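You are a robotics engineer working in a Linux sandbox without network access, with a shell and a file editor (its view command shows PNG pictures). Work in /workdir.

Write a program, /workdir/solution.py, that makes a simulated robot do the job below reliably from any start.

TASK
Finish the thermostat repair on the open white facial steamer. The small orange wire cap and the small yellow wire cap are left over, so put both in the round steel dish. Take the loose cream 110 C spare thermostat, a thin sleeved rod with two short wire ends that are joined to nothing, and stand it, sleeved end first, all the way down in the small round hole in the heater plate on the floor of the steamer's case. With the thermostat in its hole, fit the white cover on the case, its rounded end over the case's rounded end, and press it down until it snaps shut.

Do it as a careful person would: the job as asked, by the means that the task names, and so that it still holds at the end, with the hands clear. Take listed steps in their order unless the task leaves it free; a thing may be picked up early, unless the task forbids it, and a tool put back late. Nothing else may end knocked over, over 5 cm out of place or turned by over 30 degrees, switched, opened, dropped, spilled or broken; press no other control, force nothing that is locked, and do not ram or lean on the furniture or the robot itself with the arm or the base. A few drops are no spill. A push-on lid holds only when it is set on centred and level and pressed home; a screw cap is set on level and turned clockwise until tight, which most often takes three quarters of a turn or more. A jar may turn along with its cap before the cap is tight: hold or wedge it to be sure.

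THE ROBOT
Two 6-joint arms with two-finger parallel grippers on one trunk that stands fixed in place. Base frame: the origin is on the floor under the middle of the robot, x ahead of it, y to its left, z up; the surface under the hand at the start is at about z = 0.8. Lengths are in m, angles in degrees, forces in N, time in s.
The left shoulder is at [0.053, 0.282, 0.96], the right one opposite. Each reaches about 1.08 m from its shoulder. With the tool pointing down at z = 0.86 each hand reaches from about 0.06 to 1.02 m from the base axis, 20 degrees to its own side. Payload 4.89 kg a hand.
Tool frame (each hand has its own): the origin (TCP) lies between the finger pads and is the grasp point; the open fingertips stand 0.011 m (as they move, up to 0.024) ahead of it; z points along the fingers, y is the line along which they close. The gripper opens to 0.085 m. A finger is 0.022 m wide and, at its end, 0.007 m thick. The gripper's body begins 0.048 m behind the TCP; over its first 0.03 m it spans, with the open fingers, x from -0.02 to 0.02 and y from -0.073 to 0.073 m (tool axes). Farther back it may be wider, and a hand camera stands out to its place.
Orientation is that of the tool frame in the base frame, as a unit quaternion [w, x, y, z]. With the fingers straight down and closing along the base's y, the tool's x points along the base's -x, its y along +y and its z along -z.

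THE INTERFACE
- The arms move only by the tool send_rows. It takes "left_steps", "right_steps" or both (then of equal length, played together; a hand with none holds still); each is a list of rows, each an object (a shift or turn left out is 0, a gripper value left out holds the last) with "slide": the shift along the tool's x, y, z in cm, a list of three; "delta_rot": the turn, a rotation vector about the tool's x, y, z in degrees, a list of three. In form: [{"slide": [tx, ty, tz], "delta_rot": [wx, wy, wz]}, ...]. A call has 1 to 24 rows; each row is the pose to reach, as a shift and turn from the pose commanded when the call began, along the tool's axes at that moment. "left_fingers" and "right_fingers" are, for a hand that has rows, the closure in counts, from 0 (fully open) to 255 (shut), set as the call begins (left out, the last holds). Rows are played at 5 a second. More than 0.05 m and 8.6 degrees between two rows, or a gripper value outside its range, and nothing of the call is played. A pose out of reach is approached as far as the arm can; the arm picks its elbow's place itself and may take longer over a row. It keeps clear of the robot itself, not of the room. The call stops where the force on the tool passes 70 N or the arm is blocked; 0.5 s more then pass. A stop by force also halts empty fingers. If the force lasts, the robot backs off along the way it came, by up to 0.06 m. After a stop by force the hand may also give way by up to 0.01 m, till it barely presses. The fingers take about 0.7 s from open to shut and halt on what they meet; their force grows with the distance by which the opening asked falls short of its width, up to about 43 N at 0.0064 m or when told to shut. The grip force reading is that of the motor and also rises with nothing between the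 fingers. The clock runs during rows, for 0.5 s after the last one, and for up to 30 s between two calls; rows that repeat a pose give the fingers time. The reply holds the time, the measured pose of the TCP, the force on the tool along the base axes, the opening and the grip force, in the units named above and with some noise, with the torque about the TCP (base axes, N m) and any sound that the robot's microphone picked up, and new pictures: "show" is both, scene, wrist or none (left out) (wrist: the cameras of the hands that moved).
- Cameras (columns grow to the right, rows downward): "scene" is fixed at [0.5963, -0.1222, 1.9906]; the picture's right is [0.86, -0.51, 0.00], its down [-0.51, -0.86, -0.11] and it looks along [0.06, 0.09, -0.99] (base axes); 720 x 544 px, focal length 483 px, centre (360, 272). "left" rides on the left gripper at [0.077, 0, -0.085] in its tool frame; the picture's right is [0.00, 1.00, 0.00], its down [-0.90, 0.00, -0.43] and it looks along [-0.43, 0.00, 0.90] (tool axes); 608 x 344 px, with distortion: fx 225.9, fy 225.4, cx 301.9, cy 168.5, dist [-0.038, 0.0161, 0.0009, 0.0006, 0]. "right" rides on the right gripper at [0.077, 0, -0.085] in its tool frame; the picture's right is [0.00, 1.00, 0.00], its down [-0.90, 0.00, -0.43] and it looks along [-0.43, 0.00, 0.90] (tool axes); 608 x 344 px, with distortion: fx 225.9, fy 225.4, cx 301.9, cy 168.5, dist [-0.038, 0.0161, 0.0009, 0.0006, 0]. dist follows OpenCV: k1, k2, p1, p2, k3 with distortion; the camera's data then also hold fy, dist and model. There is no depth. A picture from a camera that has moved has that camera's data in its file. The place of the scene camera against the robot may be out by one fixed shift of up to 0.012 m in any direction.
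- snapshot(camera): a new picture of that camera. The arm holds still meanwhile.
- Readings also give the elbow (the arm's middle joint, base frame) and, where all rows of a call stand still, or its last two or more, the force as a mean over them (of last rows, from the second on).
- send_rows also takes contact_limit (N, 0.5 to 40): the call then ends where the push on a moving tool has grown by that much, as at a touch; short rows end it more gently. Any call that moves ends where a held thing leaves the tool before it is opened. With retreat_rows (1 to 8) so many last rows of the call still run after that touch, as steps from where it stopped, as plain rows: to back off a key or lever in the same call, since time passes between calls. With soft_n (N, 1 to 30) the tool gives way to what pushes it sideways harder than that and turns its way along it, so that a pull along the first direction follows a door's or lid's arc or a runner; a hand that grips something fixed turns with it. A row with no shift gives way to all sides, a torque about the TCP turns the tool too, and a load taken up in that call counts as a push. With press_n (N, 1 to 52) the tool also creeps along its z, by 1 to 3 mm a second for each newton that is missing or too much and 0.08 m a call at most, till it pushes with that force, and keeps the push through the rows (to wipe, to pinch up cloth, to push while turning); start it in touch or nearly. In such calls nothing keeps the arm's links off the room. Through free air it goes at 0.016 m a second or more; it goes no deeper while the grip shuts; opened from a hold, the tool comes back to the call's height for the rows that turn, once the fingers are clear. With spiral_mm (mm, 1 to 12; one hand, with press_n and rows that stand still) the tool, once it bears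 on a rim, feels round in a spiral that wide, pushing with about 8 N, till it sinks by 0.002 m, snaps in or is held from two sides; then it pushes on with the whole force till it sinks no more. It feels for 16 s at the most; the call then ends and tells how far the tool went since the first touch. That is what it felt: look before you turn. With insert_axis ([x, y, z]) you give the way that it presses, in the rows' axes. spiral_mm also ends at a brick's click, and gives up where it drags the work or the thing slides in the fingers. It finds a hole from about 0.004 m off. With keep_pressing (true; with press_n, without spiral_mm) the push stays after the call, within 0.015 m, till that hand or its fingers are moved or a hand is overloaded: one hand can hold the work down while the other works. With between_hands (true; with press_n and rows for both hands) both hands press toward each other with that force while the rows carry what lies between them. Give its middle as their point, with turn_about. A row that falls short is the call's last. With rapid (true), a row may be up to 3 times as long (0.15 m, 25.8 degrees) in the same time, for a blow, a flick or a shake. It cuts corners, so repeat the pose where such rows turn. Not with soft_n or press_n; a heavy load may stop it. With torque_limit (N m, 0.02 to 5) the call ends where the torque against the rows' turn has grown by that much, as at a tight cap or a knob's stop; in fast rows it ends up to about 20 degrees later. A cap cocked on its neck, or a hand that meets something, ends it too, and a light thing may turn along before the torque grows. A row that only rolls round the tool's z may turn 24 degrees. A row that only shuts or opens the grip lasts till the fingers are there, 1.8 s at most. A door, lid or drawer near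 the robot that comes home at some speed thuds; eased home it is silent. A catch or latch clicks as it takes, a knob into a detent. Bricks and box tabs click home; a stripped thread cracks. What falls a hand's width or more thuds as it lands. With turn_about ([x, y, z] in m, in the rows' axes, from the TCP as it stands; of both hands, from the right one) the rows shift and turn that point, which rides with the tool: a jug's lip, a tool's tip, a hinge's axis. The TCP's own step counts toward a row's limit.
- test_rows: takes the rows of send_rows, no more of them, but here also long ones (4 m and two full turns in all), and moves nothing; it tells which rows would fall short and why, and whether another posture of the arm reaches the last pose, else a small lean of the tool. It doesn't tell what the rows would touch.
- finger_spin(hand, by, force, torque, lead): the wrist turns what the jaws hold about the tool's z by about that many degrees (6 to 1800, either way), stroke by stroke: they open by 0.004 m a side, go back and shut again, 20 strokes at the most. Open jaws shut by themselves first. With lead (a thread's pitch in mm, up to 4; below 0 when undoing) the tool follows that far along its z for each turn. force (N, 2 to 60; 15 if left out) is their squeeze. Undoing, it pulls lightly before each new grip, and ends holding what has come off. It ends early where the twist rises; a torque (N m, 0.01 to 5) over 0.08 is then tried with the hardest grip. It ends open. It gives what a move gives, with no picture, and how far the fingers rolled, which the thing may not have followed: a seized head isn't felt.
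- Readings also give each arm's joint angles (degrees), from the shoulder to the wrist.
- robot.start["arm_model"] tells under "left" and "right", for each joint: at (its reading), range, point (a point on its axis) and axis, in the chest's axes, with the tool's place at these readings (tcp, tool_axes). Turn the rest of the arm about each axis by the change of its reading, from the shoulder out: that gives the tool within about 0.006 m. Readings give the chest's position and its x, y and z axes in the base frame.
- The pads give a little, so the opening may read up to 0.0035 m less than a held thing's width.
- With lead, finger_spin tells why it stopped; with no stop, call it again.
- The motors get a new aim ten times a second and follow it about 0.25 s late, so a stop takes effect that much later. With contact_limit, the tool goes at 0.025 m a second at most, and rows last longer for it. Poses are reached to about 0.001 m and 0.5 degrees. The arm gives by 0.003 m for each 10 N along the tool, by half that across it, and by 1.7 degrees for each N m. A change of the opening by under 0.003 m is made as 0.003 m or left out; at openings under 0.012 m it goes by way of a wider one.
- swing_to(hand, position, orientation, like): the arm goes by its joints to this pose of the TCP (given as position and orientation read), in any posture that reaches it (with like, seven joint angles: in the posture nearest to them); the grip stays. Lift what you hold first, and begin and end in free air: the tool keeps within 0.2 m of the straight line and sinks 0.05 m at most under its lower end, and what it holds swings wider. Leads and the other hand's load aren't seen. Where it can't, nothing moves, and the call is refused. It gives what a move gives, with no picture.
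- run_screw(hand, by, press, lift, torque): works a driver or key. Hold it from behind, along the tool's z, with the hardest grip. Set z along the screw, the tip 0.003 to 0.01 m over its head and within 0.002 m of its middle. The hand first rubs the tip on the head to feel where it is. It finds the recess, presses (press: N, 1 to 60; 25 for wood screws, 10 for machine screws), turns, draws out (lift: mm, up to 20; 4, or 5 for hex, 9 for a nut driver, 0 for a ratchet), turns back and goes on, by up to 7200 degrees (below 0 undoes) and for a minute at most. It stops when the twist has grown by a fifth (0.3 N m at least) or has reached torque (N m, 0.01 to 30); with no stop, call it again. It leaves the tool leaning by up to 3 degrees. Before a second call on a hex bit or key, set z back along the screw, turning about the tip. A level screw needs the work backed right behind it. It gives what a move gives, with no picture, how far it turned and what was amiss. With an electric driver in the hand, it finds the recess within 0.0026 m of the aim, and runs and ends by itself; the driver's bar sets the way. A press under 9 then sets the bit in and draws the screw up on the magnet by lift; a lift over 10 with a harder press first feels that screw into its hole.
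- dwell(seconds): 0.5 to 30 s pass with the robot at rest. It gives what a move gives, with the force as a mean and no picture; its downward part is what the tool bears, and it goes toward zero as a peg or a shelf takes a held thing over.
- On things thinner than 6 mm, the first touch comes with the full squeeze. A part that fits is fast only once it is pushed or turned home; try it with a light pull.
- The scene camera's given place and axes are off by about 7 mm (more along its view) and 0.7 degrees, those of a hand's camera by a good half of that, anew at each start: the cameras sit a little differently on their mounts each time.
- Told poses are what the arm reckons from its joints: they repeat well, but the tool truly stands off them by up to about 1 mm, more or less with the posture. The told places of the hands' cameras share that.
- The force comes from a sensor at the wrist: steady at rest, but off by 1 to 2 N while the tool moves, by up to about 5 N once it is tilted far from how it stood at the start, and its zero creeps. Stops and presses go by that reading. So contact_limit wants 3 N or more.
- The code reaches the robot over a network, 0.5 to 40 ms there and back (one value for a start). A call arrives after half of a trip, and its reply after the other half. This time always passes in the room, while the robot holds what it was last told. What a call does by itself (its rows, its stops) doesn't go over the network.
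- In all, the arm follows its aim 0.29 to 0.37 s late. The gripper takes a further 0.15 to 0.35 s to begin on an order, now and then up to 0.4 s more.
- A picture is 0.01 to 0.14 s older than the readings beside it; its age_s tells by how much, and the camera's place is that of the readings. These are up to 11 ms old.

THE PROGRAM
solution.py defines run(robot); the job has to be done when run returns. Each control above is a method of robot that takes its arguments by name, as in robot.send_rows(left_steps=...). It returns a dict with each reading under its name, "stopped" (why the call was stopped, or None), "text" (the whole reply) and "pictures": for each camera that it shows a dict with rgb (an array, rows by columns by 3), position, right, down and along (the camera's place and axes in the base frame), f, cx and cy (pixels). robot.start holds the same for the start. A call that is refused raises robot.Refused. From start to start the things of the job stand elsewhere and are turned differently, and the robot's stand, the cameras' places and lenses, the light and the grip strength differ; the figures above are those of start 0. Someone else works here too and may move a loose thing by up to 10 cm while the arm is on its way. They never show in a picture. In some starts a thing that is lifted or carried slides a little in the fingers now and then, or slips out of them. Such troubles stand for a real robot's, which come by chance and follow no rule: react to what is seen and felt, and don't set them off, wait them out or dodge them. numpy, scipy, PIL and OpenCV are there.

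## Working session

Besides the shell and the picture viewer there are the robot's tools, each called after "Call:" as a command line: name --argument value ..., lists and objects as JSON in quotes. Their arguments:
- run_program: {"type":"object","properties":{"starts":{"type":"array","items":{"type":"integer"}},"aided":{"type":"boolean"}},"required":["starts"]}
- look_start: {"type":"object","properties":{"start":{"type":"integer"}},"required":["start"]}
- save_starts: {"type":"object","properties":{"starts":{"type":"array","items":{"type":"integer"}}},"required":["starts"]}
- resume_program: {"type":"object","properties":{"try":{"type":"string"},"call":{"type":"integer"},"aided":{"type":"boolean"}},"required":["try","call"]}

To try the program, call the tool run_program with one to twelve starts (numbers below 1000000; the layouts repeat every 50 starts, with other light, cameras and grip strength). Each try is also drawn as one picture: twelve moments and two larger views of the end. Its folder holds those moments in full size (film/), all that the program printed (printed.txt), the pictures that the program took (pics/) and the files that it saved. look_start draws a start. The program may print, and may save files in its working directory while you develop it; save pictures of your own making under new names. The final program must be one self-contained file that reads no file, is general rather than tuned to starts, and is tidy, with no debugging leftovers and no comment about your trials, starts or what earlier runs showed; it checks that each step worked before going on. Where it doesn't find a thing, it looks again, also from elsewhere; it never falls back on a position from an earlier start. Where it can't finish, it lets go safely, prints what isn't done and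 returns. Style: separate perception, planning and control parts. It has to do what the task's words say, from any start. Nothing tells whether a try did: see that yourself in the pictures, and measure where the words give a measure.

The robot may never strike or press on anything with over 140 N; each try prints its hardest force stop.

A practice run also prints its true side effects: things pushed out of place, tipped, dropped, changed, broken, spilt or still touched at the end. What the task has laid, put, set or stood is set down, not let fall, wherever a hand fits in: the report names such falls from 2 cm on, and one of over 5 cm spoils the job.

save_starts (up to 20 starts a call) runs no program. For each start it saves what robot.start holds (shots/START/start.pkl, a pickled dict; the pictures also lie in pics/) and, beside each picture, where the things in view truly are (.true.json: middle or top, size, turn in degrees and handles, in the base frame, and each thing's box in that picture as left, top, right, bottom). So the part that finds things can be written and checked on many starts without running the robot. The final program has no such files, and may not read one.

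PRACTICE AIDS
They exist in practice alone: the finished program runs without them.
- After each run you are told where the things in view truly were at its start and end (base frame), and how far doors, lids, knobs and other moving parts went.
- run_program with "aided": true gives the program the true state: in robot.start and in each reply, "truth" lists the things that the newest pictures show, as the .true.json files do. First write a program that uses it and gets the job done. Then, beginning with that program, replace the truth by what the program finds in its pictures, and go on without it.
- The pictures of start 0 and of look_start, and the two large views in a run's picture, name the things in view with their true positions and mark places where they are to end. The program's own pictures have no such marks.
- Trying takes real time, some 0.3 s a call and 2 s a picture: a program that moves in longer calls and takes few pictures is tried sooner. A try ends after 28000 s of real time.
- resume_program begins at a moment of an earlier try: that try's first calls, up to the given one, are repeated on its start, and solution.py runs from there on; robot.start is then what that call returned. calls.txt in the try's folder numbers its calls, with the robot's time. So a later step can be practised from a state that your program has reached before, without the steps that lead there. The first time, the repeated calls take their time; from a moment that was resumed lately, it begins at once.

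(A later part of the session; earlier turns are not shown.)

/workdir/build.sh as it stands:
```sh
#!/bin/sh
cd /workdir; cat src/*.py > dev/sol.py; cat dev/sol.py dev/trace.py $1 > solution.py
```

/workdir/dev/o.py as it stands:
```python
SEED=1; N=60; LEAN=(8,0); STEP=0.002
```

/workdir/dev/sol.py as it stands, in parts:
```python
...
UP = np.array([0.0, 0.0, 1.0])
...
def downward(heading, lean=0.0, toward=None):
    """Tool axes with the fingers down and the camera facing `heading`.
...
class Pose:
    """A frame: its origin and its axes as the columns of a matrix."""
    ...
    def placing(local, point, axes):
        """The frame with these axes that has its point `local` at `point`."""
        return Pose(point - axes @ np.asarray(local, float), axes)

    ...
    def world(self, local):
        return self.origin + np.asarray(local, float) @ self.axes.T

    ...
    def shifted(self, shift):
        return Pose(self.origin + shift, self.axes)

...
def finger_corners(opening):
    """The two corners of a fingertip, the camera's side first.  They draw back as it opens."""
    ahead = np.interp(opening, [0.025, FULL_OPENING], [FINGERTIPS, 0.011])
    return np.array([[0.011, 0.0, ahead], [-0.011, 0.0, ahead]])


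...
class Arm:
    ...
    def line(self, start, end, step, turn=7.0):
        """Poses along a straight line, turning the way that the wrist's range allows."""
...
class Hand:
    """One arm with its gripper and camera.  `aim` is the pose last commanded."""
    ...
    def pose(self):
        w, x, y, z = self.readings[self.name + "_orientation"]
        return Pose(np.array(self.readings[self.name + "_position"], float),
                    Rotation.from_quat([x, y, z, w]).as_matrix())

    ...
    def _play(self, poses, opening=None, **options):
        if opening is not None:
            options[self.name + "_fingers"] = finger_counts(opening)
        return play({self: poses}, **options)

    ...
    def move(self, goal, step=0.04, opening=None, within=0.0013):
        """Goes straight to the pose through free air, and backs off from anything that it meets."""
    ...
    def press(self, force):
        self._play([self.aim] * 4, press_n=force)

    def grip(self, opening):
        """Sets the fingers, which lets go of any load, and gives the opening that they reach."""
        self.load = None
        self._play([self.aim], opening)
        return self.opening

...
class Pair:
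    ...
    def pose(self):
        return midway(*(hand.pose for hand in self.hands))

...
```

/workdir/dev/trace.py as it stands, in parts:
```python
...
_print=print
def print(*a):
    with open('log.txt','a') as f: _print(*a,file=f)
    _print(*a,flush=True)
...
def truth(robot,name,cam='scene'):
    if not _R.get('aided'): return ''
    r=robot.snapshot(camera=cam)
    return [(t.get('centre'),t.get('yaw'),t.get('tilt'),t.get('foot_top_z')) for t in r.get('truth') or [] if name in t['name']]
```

```bash
cd /workdir && ls runs/066_start154; sed -n '340,362p' runs/042_start154/calls.txt | cut -c1-260; echo; cat runs/066_start154/calls.txt | tail -12 | cut -c1-300; for d in runs/04[27]_* runs/050_*; do echo -n "$d: "; grep -o "press_n[^,}]*" $d/calls.txt | tail -3 | tr '\n' ' '; echo; done
```

```text
calls.txt
film
film.png
log.txt
pics
printed.txt
solution.py
340 511.1 s send_rows
341 511.1 s snapshot
342 511.2 s test_rows
343 513.3 s send_rows
344 514.5 s send_rows
345 515.6 s send_rows
346 516.6 s send_rows
347 517.7 s send_rows
348 521.8 s send_rows
349 523.3 s send_rows
350 524.7 s send_rows
351 526.1 s send_rows
352 527.6 s send_rows
353 528.6 s send_rows
354 529.9 s send_rows
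355 531.3 s send_rows
356 535.0 s send_rows

346 516.6 s send_rows
347 517.7 s send_rows
348 518.9 s send_rows
349 520.6 s send_rows
350 520.6 s snapshot
351 521.6 s send_rows
352 523.2 s send_rows
353 524.3 s send_rows
354 525.9 s send_rows
355 526.9 s send_rows
356 528.6 s send_rows
357 528.6 s snapshot
runs/042_start103: 
runs/042_start106: 
runs/042_start107: 
runs/042_start108: 
runs/042_start109: 
runs/042_start110: 
runs/042_start112: 
runs/042_start113: 
runs/042_start114: 
runs/042_start115: 
runs/042_start116: 
runs/042_start154: 
runs/047_start217: 
runs/047_start218: 
runs/047_start219: 
runs/047_start220: 
runs/047_start221: 
runs/047_start222: 
runs/047_start223: 
runs/047_start224: 
runs/047_start225: 
runs/047_start227: 
runs/047_start228: 
runs/047_start237: 
runs/050_start300: 
runs/050_start301: 
runs/050_start302: 
runs/050_start304: 
runs/050_start305: 
runs/050_start311: 
runs/050_start326: 
runs/050_start329: 
runs/050_start330: 
runs/050_start331: 
runs/050_start337: 
runs/050_start348: 
```

```bash
cd /workdir && cat > dev/touch.py <<'EOF'

QUIET=('   off',)
def run(robot):
    rd=dict(robot.start); hand=Hand(robot,'left',rd); rng=np.random.default_rng(SEED)
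    out=[]; x,y,_=hand.pose.origin; z0=None
    if OPEN: hand.grip(OPEN)
    for k in range(N):
        axes=downward(HEAD,*LEAN)
        low=finger_corners(OPEN)[np.argmin((finger_corners(OPEN)@axes.T)[:,2])]
        tip=np.array([x+DX,y+DY,0.9687+0.004])+rng.uniform(-1,1,3)*[0.0015,0.0015,0.001]
        hand.move(Pose.placing(low if LEAN[0] else finger_corners(OPEN).mean(0),tip,axes),within=0.003)
        hand._play(hand.arm.line(hand.aim,hand.aim.shifted(-0.010*UP),step=STEP),contact_limit=3.0)
        z=hand.pose.world(low)[2]; f=rd['left_ft_force']; z0=z0 or z
        out.append((round((z-0.9687)*1e4),round(f[2])))
        if k<1 or hand.heard_snap or 'limit' in str(rd['stopped']) or abs(z-z0)>0.0015 or np.hypot(*f[:2])>2.5: _print(k,round(z,4),f,str(rd['stopped'])[:(300 if k<1 else 20)],hand.heard_snap,truth(robot,'cover'))
        if hand.heard_snap or abs(z-z0)>0.0025: break
    _print(k,*['%d/%d'%o for o in out])
EOF
echo 'SEED=1; N=60; LEAN=(0,0); STEP=0.0005; OPEN=0; HEAD=0; DX=DY=0' > dev/o.py && ./build.sh "dev/touch.py dev/o.py"
```

```text
(no output)
```

Call:
resume_program --try "042_start154" --call 347 --aided true

```text
start 154: the program ran to its end; ended at 522 s after 3 calls; force stops 0; side effects: steamer/cap is still touched; picture: runs/067_start154/film.png
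truly, at the start (base frame, m): wire cap middle [0.894, 0.416, 0.81], turned 96.0 degrees; steel parts dish middle [0.341, 0.13, 0.821], turned 152.0 degrees; wire cap middle [0.902, 0.377, 0.81], turned 79.0 degrees; spare thermostat middle [0.401, -0.05, 0.804], turned 90.0 degrees; heater hole top [0.673, 0.11, 0.819], turned -90.0 degrees; facial steamer middle [0.645, 0.092, 0.875], turned -90.0 degrees; steam nozzle middle [0.645, -0.15, 0.87], turned to 0.0 degrees (shut 0.0, open 90.0); insulation offcut middle [0.55, -0.25, 0.802], turned 30.0 degrees; insulation offcut middle [0.595, -0.295, 0.802], turned 110.0 degrees; arm set screw middle [0.641, 0.058, 0.886], turned to 0.0 degrees (shut 0.0, open 540.0); heat knob middle [0.546, 0.076, 0.889], turned to 35.0 degrees (shut -35.0, open 35.0); white switch lead middle [0.605, 0.163, 0.9]; insulating tape middle [0.65, 0.435, 0.814], turned 50.0 degrees; wired thermostat middle [0.596, 0.068, 0.844], turned 177.0 degrees; pliers middle [0.559, -0.418, 0.808], turned -15.0 degrees; white lamp lead middle [0.619, 0.176, 0.881]
truly, at the end (base frame, m): wire cap middle [0.348, 0.145, 0.819], turned 63.0 degrees; steel parts dish middle [0.341, 0.13, 0.821], turned 152.0 degrees; wire cap middle [0.333, 0.114, 0.819], turned 63.0 degrees; facial steamer middle [0.645, 0.09, 0.878], turned -90.0 degrees; steamer cover middle [0.645, 0.086, 0.956], turned -90.0 degrees; heat knob middle [0.546, 0.073, 0.891], turned to 35.0 degrees (shut -35.0, open 35.0); steamer power switch middle [0.543, 0.128, 0.888], turned to -25.0 degrees (shut -25.0, open 25.0); steam nozzle middle [0.644, -0.152, 0.862], turned to 0.0 degrees (shut 0.0, open 90.0); foam mat middle [0.721, 0.247, 0.802], turned -86.0 degrees;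 bit screwdriver middle [0.829, 0.07, 0.817], turned 104.0 degrees; insulating tape middle [0.705, 0.295, 0.814], turned -70.0 degrees; burnt thermostat middle [0.865, 0.314, 0.809], turned 107.0 degrees; soldering station dial middle [0.915, -0.12, 0.839], turned to 0.0 degrees (shut 0.0, open 270.0); insulation offcut middle [0.55, -0.25, 0.802], turned 30.0 degrees; insulating tape middle [0.65, 0.435, 0.814], turned 50.0 degrees; soldering iron middle [0.975, -0.114, 0.898], turned 0.0 degrees
truly, parts that move: steam nozzle turns from 0 (shut) to 90 (open) degrees: 0 at the start, 0 to 0 on the way, 0 at the end; arm set screw turns from 0 (shut) to 540 (open) degrees: 0 at the start, 0 to 0 on the way, 0 at the end; heat knob turns from -35 (shut) to 35 (open) degrees: 35 at the start, 35 to 35 on the way, 35 at the end; steamer power switch turns from -25 (shut) to 25 (open) degrees: -25 at the start, -25 to -25 on the way, -25 at the end; soldering station dial turns from 0 (shut) to 270 (open) degrees: 0 at the start, 0 to 0 on the way, 0 at the end
[522 p-1]    ! left stopped in row 12 (left hand): the force on the tool changed by as much as was asked; the commanded pose now l snap [0.6459, 0.0764, 1.0026] h179.90 0.0000
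0 0.9785 [-2.9, 0.6, 5.5] stopped in row 12 (left hand): the force on the tool changed by as much as was asked; the commanded pose now lies on the row's line, as far along as the tool got True [([0.645, 0.086, 0.956], -90.0, 2, [0.935, 0.977])]
0 98/6
```

```bash
cd /workdir && cat src/1_shapes.py
```

```text
# ---------------------------------------------------------------------------------------
# The shapes of the things
# ---------------------------------------------------------------------------------------

@dataclass(frozen=True, eq=False)
class Shape:
    """A level outline with its outward normals, and the wall above it as (scale, height)."""
    points: np.ndarray
    normals: np.ndarray
    wall: np.ndarray

    @staticmethod
    def from_edges(edges, wall=((1.0, 0.0),), spacing=0.004):
        """Builds it of polygonal lines on the side y > 0, from +x to -x, and their mirror."""
        points, normals = [], []
        for start, end in (pair for edge in edges for pair in itertools.pairwise(np.array(edge))):
            count = max(1, round(np.linalg.norm(end - start) / spacing))
            along = unit(end - start)
            points += [[*(start + (end - start) * (k + 0.5) / count), 0] for k in range(count)]
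            normals += [[along[1], -along[0], 0]] * count
        mirrored = [np.vstack([half, np.multiply(half, [1, -1, 1])]) for half in (points, normals)]
        return Shape(*mirrored, np.array(wall))

    @staticmethod
    def circle(radius):
        return Shape.from_edges([[radius * direction(a)[:2] for a in range(0, 181, 5)]])

    def silhouette(self, eye):
        """For each point of the outline, the point of its wall that stands out farthest."""
        scale, height = self.wall.T
        levels = self.points[:, None] * scale[:, None] + UP * height[:, None]
        outward = np.sum((levels - eye) * self.normals[:, None], axis=2) / (eye[2] - height)
        return levels[np.arange(len(levels)), np.argmax(outward, axis=1)]


@dataclass(frozen=True)
class Rod:
    """A small cylinder with the ranges of its hue, saturation and brightness."""
    name: str
    length: float
    width: float
    hue: tuple
    saturation: tuple
    brightness: float


BENCH_Z = 0.80

# The frames of the case and the cover have x toward the rounded nose.  The case's is in the
# plane of its rim, the cover's in that of its lower edge, just over the other when it is on.
RIM = Shape.from_edges((
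    ((0.1066, 0.0089), (0.1056, 0.0160), (0.1037, 0.0257), (0.0997, 0.0344), (0.0942, 0.0426),
     (0.0872, 0.0490), (0.0798, 0.0533), (0.0729, 0.0567), (0.0201, 0.0668), (-0.1019, 0.0889)),
    ((-0.1135, 0.0560), (-0.1125, 0.0400), (-0.1117, 0.0200), (-0.1117, 0.0))))
RIM_Z = 0.945
COVER = Shape.from_edges((
    ((0.1085, 0.0083), (0.1076, 0.0153), (0.1056, 0.0256), (0.1024, 0.0334), (0.0976, 0.0412),
     (0.0921, 0.0477), (0.0852, 0.0521), (0.0754, 0.0574), (0.0245, 0.0678), (-0.0976, 0.0893)),
    ((-0.1097, 0.0570), (-0.1088, 0.0410), (-0.1082, 0.0200), (-0.1083, 0.0))),
    wall=((1.0, 0.0), (0.993, 0.008), (0.943, 0.016), (0.85, 0.020)))
COVER_FEET = 0.009          # below its lower edge
COVER_TOP = 0.0215
SEAT = Pose.level([0.0, 0.0, 0.002], 0)

DISH_RADIUS = 0.075
DISH = Shape.circle(DISH_RADIUS)
DISH_RIM_Z = 0.842
DISH_FLOOR_Z = 0.814

CAP = Rod("wire cap", 0.030, 0.009,                     # orange or yellow
          hue=(18, 65), saturation=(0.5, 1), brightness=0.35)
THERMOSTAT = Rod("spare thermostat", 0.034, 0.007,      # the size is that of its sleeve
                 hue=(30, 85), saturation=(0, 0.36), brightness=0.55)
THERMOSTAT_TIP = 0.006                                  # the bare metal beyond the sleeve

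HOLE = np.array([0.0166, -0.028, -0.094])       # its mouth, in the case's frame
HOLE_RADIUS = 0.005
HOLE_DEPTH = 0.032

# Boxes round the case with its controls and round the nozzle, in the case's frame.
STEAMER = np.array([[[-0.115, -0.115, -0.2], [0.112, 0.115, 0.0]],
                    [[-0.350, -0.035, -0.2], [-0.110, 0.035, -0.02]]])
```

View /workdir/runs/067_start154/film.png

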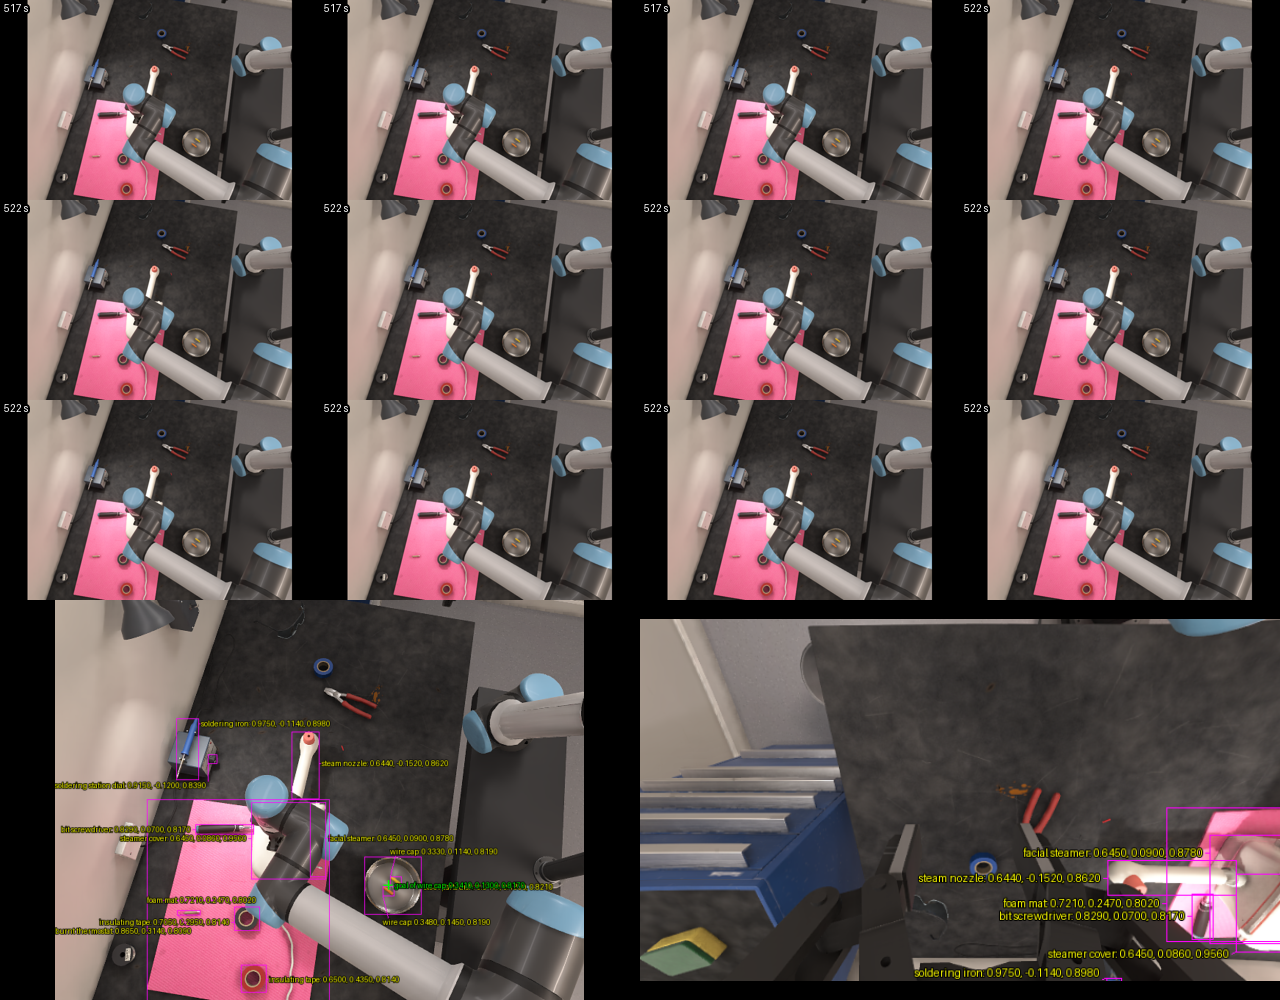

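```bash
cd /workdir && python3 - <<'EOF'
s=open('dev/touch.py').read()
s=s.replace("        hand._play(hand.arm.line(hand.aim,hand.aim.shifted(-0.010*UP),step=STEP),contact_limit=3.0)\n",
"        if STEP: hand._play(hand.arm.line(hand.aim,hand.aim.shifted(-0.010*UP),step=STEP),contact_limit=3.0)\n        else: hand.press(10)\n")
open('dev/touch.py','w').write(s)
EOF
echo 'SEED=1; N=60; LEAN=(0,0); STEP=0; OPEN=0; HEAD=0; DX=DY=0' > dev/o.py && ./build.sh "dev/touch.py dev/o.py"
```

```text
(no output)
```

Call:
resume_program --try "042_start154" --call 347 --aided true

```text
start 154: the program ran to its end; ended at 537 s after 19 calls; force stops 0; side effects: steamer/cap is still touched; picture: runs/068_start154/film.png
truly, at the start (base frame, m): wire cap middle [0.894, 0.416, 0.81], turned 96.0 degrees; steel parts dish middle [0.341, 0.13, 0.821], turned 152.0 degrees; wire cap middle [0.902, 0.377, 0.81], turned 79.0 degrees; spare thermostat middle [0.401, -0.05, 0.804], turned 90.0 degrees; heater hole top [0.673, 0.11, 0.819], turned -90.0 degrees; facial steamer middle [0.645, 0.092, 0.875], turned -90.0 degrees; steam nozzle middle [0.645, -0.15, 0.87], turned to 0.0 degrees (shut 0.0, open 90.0); insulation offcut middle [0.55, -0.25, 0.802], turned 30.0 degrees; insulation offcut middle [0.595, -0.295, 0.802], turned 110.0 degrees; arm set screw middle [0.641, 0.058, 0.886], turned to 0.0 degrees (shut 0.0, open 540.0); heat knob middle [0.546, 0.076, 0.889], turned to 35.0 degrees (shut -35.0, open 35.0); white switch lead middle [0.605, 0.163, 0.9]; insulating tape middle [0.65, 0.435, 0.814], turned 50.0 degrees; wired thermostat middle [0.596, 0.068, 0.844], turned 177.0 degrees; pliers middle [0.559, -0.418, 0.808], turned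 -15.0 degrees; white lamp lead middle [0.619, 0.176, 0.881]
truly, at the end (base frame, m): wire cap middle [0.348, 0.145, 0.819], turned 63.0 degrees; steel parts dish middle [0.341, 0.13, 0.821], turned 152.0 degrees; wire cap middle [0.333, 0.114, 0.819], turned 63.0 degrees; facial steamer middle [0.646, 0.092, 0.875], turned -90.0 degrees; steamer cover middle [0.646, 0.092, 0.953], turned -90.0 degrees; heat knob middle [0.546, 0.075, 0.889], turned to 35.0 degrees (shut -35.0, open 35.0); steamer power switch middle [0.543, 0.131, 0.884], turned to -25.0 degrees (shut -25.0, open 25.0); steam nozzle middle [0.646, -0.15, 0.87], turned to 0.0 degrees (shut 0.0, open 90.0); foam mat middle [0.721, 0.247, 0.802], turned -86.0 degrees; bit screwdriver middle [0.829, 0.07, 0.817], turned 104.0 degrees; insulating tape middle [0.705, 0.295, 0.814], turned -70.0 degrees; burnt thermostat middle [0.865, 0.314, 0.809], turned 107.0 degrees; soldering station dial middle [0.915, -0.12, 0.839], turned to 0.0 degrees (shut 0.0, open 270.0); insulation offcut middle [0.55, -0.25, 0.802], turned 30.0 degrees; insulating tape middle [0.65, 0.435, 0.814], turned 50.0 degrees; soldering iron middle [0.975, -0.114, 0.898], turned 0.0 degrees
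truly, parts that move: steam nozzle turns from 0 (shut) to 90 (open) degrees: 0 at the start, 0 to 0 on the way, 0 at the end; arm set screw turns from 0 (shut) to 540 (open) degrees: 0 at the start, 0 to 0 on the way, 0 at the end; heat knob turns from -35 (shut) to 35 (open) degrees: 35 at the start, 35 to 35 on the way, 35 at the end; steamer power switch turns from -25 (shut) to 25 (open) degrees: -25 at the start, -25 to -25 on the way, -25 at the end; soldering station dial turns from 0 (shut) to 270 (open) degrees: 0 at the start, 0 to 0 on the way, 0 at the end
0 0.9685 [-1.0, -0.1, 10.6] None False [([0.645, 0.093, 0.953], -90.0, 0, [0.937, 0.969])]
[532 p-1]    ! left None snap [0.6457, 0.079, 0.993] h-179.66 0.0000
3 0.9689 [-0.7, -0.1, 10.1] None True [([0.646, 0.092, 0.953], -90.0, 0, [0.937, 0.969])]
3 -2/11 0/10 -2/12 2/10
```

```bash
cd /workdir; echo 'SEED=1; N=60; LEAN=(0,0); STEP=0.002; OPEN=0.085; HEAD=0; DX=DY=0' > dev/o.py && ./build.sh "dev/touch.py dev/o.py"
```

```text
(no output)
```

Call:
resume_program --try "042_start154" --call 347 --aided true

```text
start 154: the program crashed; ended at 594 s after 61 calls; force stops 1, the hardest at 70 N; side effects: none; picture: runs/069_start154/film.png
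truly, at the start (base frame, m): wire cap middle [0.894, 0.416, 0.81], turned 96.0 degrees; steel parts dish middle [0.341, 0.13, 0.821], turned 152.0 degrees; wire cap middle [0.902, 0.377, 0.81], turned 79.0 degrees; spare thermostat middle [0.401, -0.05, 0.804], turned 90.0 degrees; heater hole top [0.673, 0.11, 0.819], turned -90.0 degrees; facial steamer middle [0.645, 0.092, 0.875], turned -90.0 degrees; steam nozzle middle [0.645, -0.15, 0.87], turned to 0.0 degrees (shut 0.0, open 90.0); insulation offcut middle [0.55, -0.25, 0.802], turned 30.0 degrees; insulation offcut middle [0.595, -0.295, 0.802], turned 110.0 degrees; arm set screw middle [0.641, 0.058, 0.886], turned to 0.0 degrees (shut 0.0, open 540.0); heat knob middle [0.546, 0.076, 0.889], turned to 35.0 degrees (shut -35.0, open 35.0); white switch lead middle [0.605, 0.163, 0.9]; insulating tape middle [0.65, 0.435, 0.814], turned 50.0 degrees; wired thermostat middle [0.596, 0.068, 0.844], turned 177.0 degrees; pliers middle [0.559, -0.418, 0.808], turned -15.0 degrees; white lamp lead middle [0.619, 0.176, 0.881]
truly, at the end (base frame, m): wire cap middle [0.348, 0.145, 0.819], turned 63.0 degrees; steel parts dish middle [0.341, 0.13, 0.821], turned 152.0 degrees; wire cap middle [0.333, 0.114, 0.819], turned 63.0 degrees; facial steamer middle [0.646, 0.092, 0.875], turned -90.0 degrees; steamer cover middle [0.646, 0.093, 0.953], turned -90.0 degrees; heat knob middle [0.546, 0.075, 0.889], turned to 35.0 degrees (shut -35.0, open 35.0); steamer power switch middle [0.543, 0.131, 0.884], turned to -25.0 degrees (shut -25.0, open 25.0); steam nozzle middle [0.647, -0.15, 0.87], turned to 0.0 degrees (shut 0.0, open 90.0); foam mat middle [0.721, 0.247, 0.802], turned -86.0 degrees; bit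 screwdriver middle [0.829, 0.07, 0.817], turned 104.0 degrees; insulating tape middle [0.705, 0.295, 0.814], turned -70.0 degrees; burnt thermostat middle [0.865, 0.314, 0.809], turned 107.0 degrees; soldering station dial middle [0.915, -0.12, 0.839], turned to 0.0 degrees (shut 0.0, open 270.0); insulation offcut middle [0.55, -0.25, 0.802], turned 30.0 degrees; insulating tape middle [0.65, 0.435, 0.814], turned 50.0 degrees; soldering iron middle [0.975, -0.114, 0.898], turned 0.0 degrees
truly, parts that move: steam nozzle turns from 0 (shut) to 90 (open) degrees: 0 at the start, 0 to 0 on the way, 0 at the end; arm set screw turns from 0 (shut) to 540 (open) degrees: 0 at the start, 0 to 0 on the way, 0 at the end; heat knob turns from -35 (shut) to 35 (open) degrees: 35 at the start, 35 to 35 on the way, 35 at the end; steamer power switch turns from -25 (shut) to 25 (open) degrees: -25 at the start, -25 to -25 on the way, -25 at the end; soldering station dial turns from 0 (shut) to 270 (open) degrees: 0 at the start, 0 to 0 on the way, 0 at the end
0 0.9687 [0.0, -0.6, 0.4] stopped in row 4 (left hand): the force on the tool changed by as much as was asked; the commanded pose now lies on the row's line, as far along as the tool got False [([0.645, 0.093, 0.953], -90.0, 0, [0.937, 0.969])]
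[594 p-1]    ! left stopped in row 1 (left hand): the force on the tool passed its limit at 70 N (the readings are from after the  snap [0.646, 0.077, 0.9799] h-179.77 0.0851
Traceback (most recent call last):
  File "solution.py", line 1656, in run
    hand.move(Pose.placing(low if LEAN[0] else finger_corners(OPEN).mean(0),tip,axes),within=0.003)
    ~~~~~~~~~^^^^^^^^^^^^^^^^^^^^^^^^^^^^^^^^^^^^^^^^^^^^^^^^^^^^^^^^^^^^^^^^^^^^^^^^^^^^^^^^^^^^^^
  File "solution.py", line 1049, in move
    raise Trouble(f"the {self.name} hand was stopped: {self.readings['stopped']}")
<run_path>.Trouble: the left hand was stopped: stopped in row 1 (left hand): the force on the tool passed its limit at 70 N (the readings are from after the stop); the commanded pose is now the measured one
```

```bash
cd /workdir && python3 - <<'EOF'
s=open('dev/touch.py').read()
s=s.replace("        hand.move(Pose.placing(low if LEAN[0] else finger_corners(OPEN).mean(0),tip,axes),within=0.003)\n",
"        try: hand.move(Pose.placing(low if LEAN[0] else finger_corners(OPEN).mean(0),tip,axes),within=0.003)\n        except Trouble as t: _print('lift',k,str(t)[:100]); break\n")
s=s.replace("[:(300 if k<1 else 20)]","[:20]")
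open('dev/touch.py','w').write(s)
EOF
echo 'SEED=2; N=60; LEAN=(0,0); STEP=0.002; OPEN=0; HEAD=0; DX=0.012; DY=0.03' > dev/o.py && ./build.sh "dev/touch.py dev/o.py"
```

```text
(no output)
```

Call:
resume_program --try "042_start154" --call 347 --aided true

```text
start 154: the program ran to its end; ended at 526 s after 10 calls; force stops 1, the hardest at 126 N; side effects: none; picture: runs/070_start154/film.png
truly, at the start (base frame, m): wire cap middle [0.894, 0.416, 0.81], turned 96.0 degrees; steel parts dish middle [0.341, 0.13, 0.821], turned 152.0 degrees; wire cap middle [0.902, 0.377, 0.81], turned 79.0 degrees; spare thermostat middle [0.401, -0.05, 0.804], turned 90.0 degrees; heater hole top [0.673, 0.11, 0.819], turned -90.0 degrees; facial steamer middle [0.645, 0.092, 0.875], turned -90.0 degrees; steam nozzle middle [0.645, -0.15, 0.87], turned to 0.0 degrees (shut 0.0, open 90.0); insulation offcut middle [0.55, -0.25, 0.802], turned 30.0 degrees; insulation offcut middle [0.595, -0.295, 0.802], turned 110.0 degrees; arm set screw middle [0.641, 0.058, 0.886], turned to 0.0 degrees (shut 0.0, open 540.0); heat knob middle [0.546, 0.076, 0.889], turned to 35.0 degrees (shut -35.0, open 35.0); white switch lead middle [0.605, 0.163, 0.9]; insulating tape middle [0.65, 0.435, 0.814], turned 50.0 degrees; wired thermostat middle [0.596, 0.068, 0.844], turned 177.0 degrees; pliers middle [0.559, -0.418, 0.808], turned -15.0 degrees; white lamp lead middle [0.619, 0.176, 0.881]
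truly, at the end (base frame, m): wire cap middle [0.348, 0.145, 0.819], turned 63.0 degrees; steel parts dish middle [0.341, 0.13, 0.821], turned 152.0 degrees; wire cap middle [0.333, 0.114, 0.819], turned 63.0 degrees; facial steamer middle [0.647, 0.092, 0.875], turned -89.0 degrees; steamer cover middle [0.647, 0.092, 0.953], turned -89.0 degrees; heat knob middle [0.548, 0.074, 0.889], turned to 35.0 degrees (shut -35.0, open 35.0); steamer power switch middle [0.543, 0.129, 0.884], turned to -25.0 degrees (shut -25.0, open 25.0); foam mat middle [0.721, 0.247, 0.802], turned -86.0 degrees; bit screwdriver middle [0.829, 0.07, 0.817], turned 104.0 degrees; insulating tape middle [0.705, 0.295, 0.814], turned -70.0 degrees; steam nozzle middle [0.651, -0.15, 0.87], turned to 0.0 degrees (shut 0.0, open 90.0); burnt thermostat middle [0.865, 0.314, 0.809], turned 107.0 degrees; insulating tape middle [0.65, 0.435, 0.814], turned 50.0 degrees; soldering station dial middle [0.915, -0.12, 0.839], turned to 0.0 degrees (shut 0.0, open 270.0); soldering station cord middle [1.011, 0.068, 0.811]; soldering iron middle [0.975, -0.114, 0.898], turned 0.0 degrees
truly, parts that move: steam nozzle turns from 0 (shut) to 90 (open) degrees: 0 at the start, 0 to 0 on the way, 0 at the end; arm set screw turns from 0 (shut) to 540 (open) degrees: 0 at the start, 0 to 0 on the way, 0 at the end; heat knob turns from -35 (shut) to 35 (open) degrees: 35 at the start, 35 to 35 on the way, 35 at the end; steamer power switch turns from -25 (shut) to 25 (open) degrees: -25 at the start, -25 to -25 on the way, -25 at the end; soldering station dial turns from 0 (shut) to 270 (open) degrees: 0 at the start, 0 to 0 on the way, 0 at the end
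0 0.9706 [-0.7, -0.7, -0.4] stopped in row 5 (le False [([0.645, 0.093, 0.953], -90.0, 0, [0.937, 0.969])]
1 0.9686 [-0.1, -0.5, 1.0] stopped in row 4 (le False [([0.645, 0.093, 0.953], -90.0, 0, [0.937, 0.969])]
2 0.9687 [-0.1, -0.6, 0.6] stopped in row 4 (le False [([0.645, 0.093, 0.953], -90.0, 0, [0.937, 0.969])]
[526 p-1]    ! left stopped in row 1 (left hand): the force on the tool passed its limit at 126 N (the readings are from after the snap [0.6567, 0.1072, 0.9928] h-179.77 0.0000
lift 3 the left hand was stopped: stopped in row 1 (left hand): the force on the tool passed its limit at 1
3 19/0 -1/1 0/1
```

```bash
cd /workdir; python3 - <<'EOF'
import glob,re
for d in sorted(glob.glob('runs/04[127]_*')+glob.glob('runs/050_*')):
    L=[l.split() for l in open(d+'/calls.txt') if re.match(r'\d+ ',l)]
    t=[float(l[1]) for l in L]; k=[l[3] for l in L]
    dt=[(round(b-a,1) if n=='send_rows' else n[0]) for a,b,n in zip(t,t[1:],k[1:])]
    # last feel: 3.4..4.8 s call followed by presses
    print(d[5:],*dt[-24:-5])
EOF
```

```text
041_start1 1.0 1.8 3.7 t 2.0 3.7 s s t 1.8 1.3 1.1 1.1 1.1 4.1 1.5 1.5 1.5 1.1
041_start11 1.1 1.3 1.1 1.0 1.7 3.7 t 2.1 3.7 s s t 1.8 1.2 1.2 4.0 1.5 1.5 1.1
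041_start26 1.0 1.0 1.3 1.0 1.0 1.7 3.6 t 1.5 3.6 s s t 1.7 1.2 1.0 4.2 1.4 1.5
041_start37 1.0 1.0 1.7 3.6 t 1.4 3.7 s s t 1.6 1.3 1.0 1.0 1.1 4.2 1.4 1.4 1.5
041_start48 1.0 1.0 1.2 1.1 1.0 1.6 3.6 t 1.8 3.6 s s t 1.6 1.2 1.1 4.0 1.4 1.4
041_start5 1.1 1.2 1.1 1.1 1.6 3.7 1.1 1.0 t 2.1 3.7 s s t 1.7 1.3 1.0 4.1 1.4
042_start103 1.1 1.7 3.7 1.1 1.1 t 1.5 3.7 s t 2.1 1.3 1.0 1.1 1.1 4.2 1.5 1.5 1.1
042_start106 1.4 1.2 1.0 1.0 1.2 1.0 0.9 1.6 3.6 t 1.3 3.6 s t 1.6 1.2 1.0 4.1 1.4
042_start107 1.1 1.1 1.8 3.7 t 1.5 3.7 s t 1.9 1.3 1.1 1.1 1.1 4.2 1.5 1.6 1.5 1.1
042_start108 3.7 1.2 1.1 t 1.5 3.7 s t 1.7 1.4 1.1 1.1 1.1 4.1 1.5 1.5 1.5 1.5 1.1
042_start109 1.2 1.1 1.1 1.2 1.1 1.1 1.7 3.6 t 1.5 3.7 s t 1.7 1.3 1.0 4.2 1.4 1.5
042_start110 1.0 1.1 1.2 1.0 1.1 1.6 3.6 t 1.4 3.6 s t 1.6 1.2 1.1 1.0 4.2 1.5 1.4
042_start112 1.1 1.3 1.6 3.7 t 2.1 3.7 s t 2.0 1.3 1.1 1.0 1.1 4.2 1.5 1.5 1.4 1.1
042_start113 1.1 1.6 3.7 t 2.0 3.6 s t 1.7 1.3 1.0 1.1 1.1 3.7 1.5 1.5 1.4 1.5 1.1
042_start114 1.2 1.1 1.1 1.6 3.6 t 2.1 3.6 s t 1.7 1.2 1.1 1.1 1.0 4.1 1.5 1.4 1.1
042_start115 1.0 1.6 3.7 t 1.9 3.6 s t 1.1 1.2 1.0 1.1 1.0 4.0 1.5 1.4 1.4 1.5 1.0
042_start116 1.5 1.3 1.1 1.1 1.3 1.7 3.7 1.2 1.1 t 2.0 3.7 s t 1.8 1.3 1.1 4.1 1.5
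042_start154 1.1 1.6 3.9 1.0 1.1 t 1.9 3.6 s t 2.1 1.2 1.1 1.0 1.1 4.1 1.5 1.4 1.4
047_start217 1.3 1.1 1.1 1.7 3.7 t 2.0 3.7 s t 1.8 1.3 1.1 4.2 1.5 1.5 1.1 1.1 t
047_start218 1.0 1.6 3.7 t 2.1 3.6 s t 1.7 1.2 1.1 4.1 1.4 1.5 1.0 1.1 t 1.2 1.1
047_start219 1.0 1.0 t 1.8 3.6 s t 1.6 1.0 1.0 1.2 1.0 4.1 1.4 1.4 1.4 1.0 1.2 t
047_start220 t 1.4 3.6 s t 1.6 1.2 1.0 1.0 1.0 4.1 1.4 1.4 1.4 1.0 1.2 t 1.2 1.0
047_start221 1.0 1.0 1.6 3.6 t 2.1 3.6 s t 1.0 1.2 1.0 4.3 1.4 1.4 1.5 1.0 1.2 t
047_start222 1.1 1.1 1.8 3.7 t 1.5 3.8 s t 1.8 1.3 1.2 4.3 1.5 1.6 1.5 1.1 1.4 t
047_start223 3.6 1.1 s t 1.8 1.3 1.0 1.0 1.0 4.2 1.4 1.4 1.4 1.4 1.1 1.2 t 1.3 1.0
047_start224 s t s t 1.6 1.3 1.0 1.0 1.1 4.1 1.4 1.5 1.4 1.5 1.0 1.2 t 1.2 1.1
047_start225 1.1 t 1.5 3.7 s t 1.7 1.3 1.1 1.1 1.1 4.1 2.8 2.1 1.1 1.1 t 1.3 1.1
047_start227 3.7 1.1 1.1 t 2.0 3.6 s t 1.8 1.3 1.0 4.1 1.5 1.5 1.5 1.5 1.1 1.2 t
047_start228 1.0 1.6 3.7 1.0 1.0 t 2.0 3.6 1.0 1.1 s t 1.9 1.2 1.0 4.1 0.7 1.4 t
047_start237 t 1.6 3.7 s t 1.8 1.3 1.1 1.2 1.1 4.1 1.5 1.5 1.5 1.2 1.3 t 1.3 1.1
050_start300 1.0 t 1.6 3.4 s t 1.1 1.2 1.0 1.0 1.0 4.1 1.4 1.4 1.4 1.4 1.0 1.0 t
050_start301 3.7 1.1 1.0 t 1.5 3.7 s t 1.7 1.2 1.1 4.1 1.4 1.5 1.4 1.5 1.1 1.0 t
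050_start302 3.7 s t 2.2 1.3 1.1 1.2 1.1 4.2 1.5 1.6 1.5 1.5 1.5 1.2 1.1 t 1.3 1.2
050_start304 1.1 1.1 t 1.5 3.7 s t 1.8 1.3 1.0 4.2 1.5 1.5 1.4 1.5 1.5 1.1 1.1 t
050_start305 1.0 t 1.8 3.6 s t 1.6 1.2 1.0 4.2 1.4 1.5 1.4 1.4 1.4 1.5 1.0 1.2 t
050_start311 3.7 1.1 1.1 t 1.5 3.7 s t 1.8 1.3 1.1 4.2 1.5 1.5 1.5 1.5 1.1 1.1 t
050_start326 1.5 3.7 s t 1.8 1.3 1.1 1.1 1.1 4.2 1.5 1.5 1.5 1.5 1.5 1.5 1.1 1.4 t
050_start329 t 1.8 1.2 1.1 1.1 1.1 4.1 1.5 1.5 1.5 1.5 1.5 1.5 1.5 1.1 1.2 t 1.2 1.1
050_start330 1.7 3.7 t 2.1 3.7 s t 1.7 1.3 1.1 4.4 1.5 1.4 1.5 1.5 1.5 1.0 1.3 t
050_start331 1.7 3.6 t 1.4 3.7 s t 1.7 1.2 1.1 4.2 1.5 1.4 1.5 1.4 1.5 1.0 1.3 t
050_start337 2.0 t 1.6 3.4 s t 1.6 1.2 1.0 4.1 1.4 1.4 1.4 1.4 1.4 1.4 1.0 1.2 t
050_start348 1.3 1.0 1.1 1.7 3.6 t 2.0 3.7 s t 1.8 1.2 1.1 4.2 1.5 1.4 1.1 1.1 t
```

```bash
cd /workdir && cat > dev/touch.py <<'EOF'

QUIET=('   off','   !')
def run(robot):
    rd=dict(robot.start); hand=Hand(robot,'left',rd); rng=np.random.default_rng(SEED)
    out=[]; x,y,_=hand.pose.origin
    if OPEN: hand.grip(OPEN)
    for k in range(N):
        axes=downward(HEAD,*LEAN)
        low=finger_corners(OPEN)[np.argmin((finger_corners(OPEN)@axes.T)[:,2])]
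        tip=np.array([x+DX,y+DY,0.9687+0.004])+rng.uniform(-1,1,3)*[0.0015,0.0015,0.001]
        try: hand.move(Pose.placing(low if LEAN[0] else finger_corners(OPEN).mean(0),tip,axes),within=0.003)
        except Trouble as t: out.append('LIFT'+str(t)[75:110]); continue
        if hand.heard_snap: out.append('snap-up'); hand.heard_snap=False
        if STEP: hand._play(hand.arm.line(hand.aim,hand.aim.shifted(-0.010*UP),step=STEP),contact_limit=3.0)
        else: hand.press(10)
        z=hand.pose.world(low)[2]; f=rd['left_ft_force']
        out.append('%d'%round((z-0.9687)*1e4)+('' if abs(f[2]-(0 if STEP else 10))<3 else '/%d'%f[2])+('!' if 'limit' in str(rd['stopped']) else '')+('snap' if hand.heard_snap else ''))
        if hand.heard_snap and not GOON: break
        hand.heard_snap=False
    _print(k,*out)
EOF
echo 'SEED=3; N=50; LEAN=(0,0); STEP=0.002; OPEN=0; HEAD=0; DX=DY=0; GOON=1' > dev/o.py && ./build.sh "dev/touch.py dev/o.py"
```

```text
(no output)
```

Call:
resume_program --try "042_start154" --call 347 --aided false

```text
start 154: the program ran to its end; ended at 641 s after 100 calls; force stops 0; side effects: none; picture: runs/071_start154/film.png
truly, at the start (base frame, m): wire cap middle [0.894, 0.416, 0.81], turned 96.0 degrees; steel parts dish middle [0.341, 0.13, 0.821], turned 152.0 degrees; wire cap middle [0.902, 0.377, 0.81], turned 79.0 degrees; spare thermostat middle [0.401, -0.05, 0.804], turned 90.0 degrees; heater hole top [0.673, 0.11, 0.819], turned -90.0 degrees; facial steamer middle [0.645, 0.092, 0.875], turned -90.0 degrees; steam nozzle middle [0.645, -0.15, 0.87], turned to 0.0 degrees (shut 0.0, open 90.0); insulation offcut middle [0.55, -0.25, 0.802], turned 30.0 degrees; insulation offcut middle [0.595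, -0.295, 0.802], turned 110.0 degrees; arm set screw middle [0.641, 0.058, 0.886], turned to 0.0 degrees (shut 0.0, open 540.0); heat knob middle [0.546, 0.076, 0.889], turned to 35.0 degrees (shut -35.0, open 35.0); white switch lead middle [0.605, 0.163, 0.9]; insulating tape middle [0.65, 0.435, 0.814], turned 50.0 degrees; wired thermostat middle [0.596, 0.068, 0.844], turned 177.0 degrees; pliers middle [0.559, -0.418, 0.808], turned -15.0 degrees; white lamp lead middle [0.619, 0.176, 0.881]
truly, at the end (base frame, m): wire cap middle [0.348, 0.145, 0.819], turned 63.0 degrees; steel parts dish middle [0.341, 0.13, 0.821], turned 152.0 degrees; wire cap middle [0.333, 0.114, 0.819], turned 63.0 degrees; facial steamer middle [0.645, 0.092, 0.875], turned -90.0 degrees; steamer cover middle [0.645, 0.092, 0.953], turned -90.0 degrees; heat knob middle [0.546, 0.076, 0.889], turned to 35.0 degrees (shut -35.0, open 35.0); steamer power switch middle [0.542, 0.131, 0.884], turned to -25.0 degrees (shut -25.0, open 25.0); steam nozzle middle [0.645, -0.15, 0.87], turned to 0.0 degrees (shut 0.0, open 90.0); foam mat middle [0.721, 0.247, 0.802], turned -86.0 degrees; bit screwdriver middle [0.829, 0.07, 0.817], turned 104.0 degrees; insulating tape middle [0.705, 0.295, 0.814], turned -70.0 degrees; burnt thermostat middle [0.865, 0.314, 0.809], turned 107.0 degrees; soldering station dial middle [0.915, -0.12, 0.839], turned to 0.0 degrees (shut 0.0, open 270.0); insulation offcut middle [0.55, -0.25, 0.802], turned 30.0 degrees; insulating tape middle [0.65, 0.435, 0.814], turned 50.0 degrees; soldering iron middle [0.975, -0.114, 0.898], turned 0.0 degrees
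truly, parts that move: steam nozzle turns from 0 (shut) to 90 (open) degrees: 0 at the start, 0 to 0 on the way, 0 at the end; arm set screw turns from 0 (shut) to 540 (open) degrees: 0 at the start, 0 to 0 on the way, 0 at the end; heat knob turns from -35 (shut) to 35 (open) degrees: 35 at the start, 35 to 35 on the way, 35 at the end; steamer power switch turns from -25 (shut) to 25 (open) degrees: -25 at the start, -25 to -25 on the way, -25 at the end; soldering station dial turns from 0 (shut) to 270 (open) degrees: 0 at the start, 0 to 0 on the way, 0 at the end
49 -1 0 1 0 2 snap-up 6 3 6 6 3 5 6 4 4 5 5 5 7 4 5 4 5 7 4 7 6 6 5 5 7 4 6 4 4 4 5 4 5 5 5 5 5 4 5 7 7 6 4 5 5
```

```bash
cd /workdir; echo 'SEED=4; N=60; LEAN=(0,0); STEP=0; OPEN=0.085; HEAD=0; DX=DY=0; GOON=0' > dev/o.py && ./build.sh "dev/touch.py dev/o.py"
```

```text
(no output)
```

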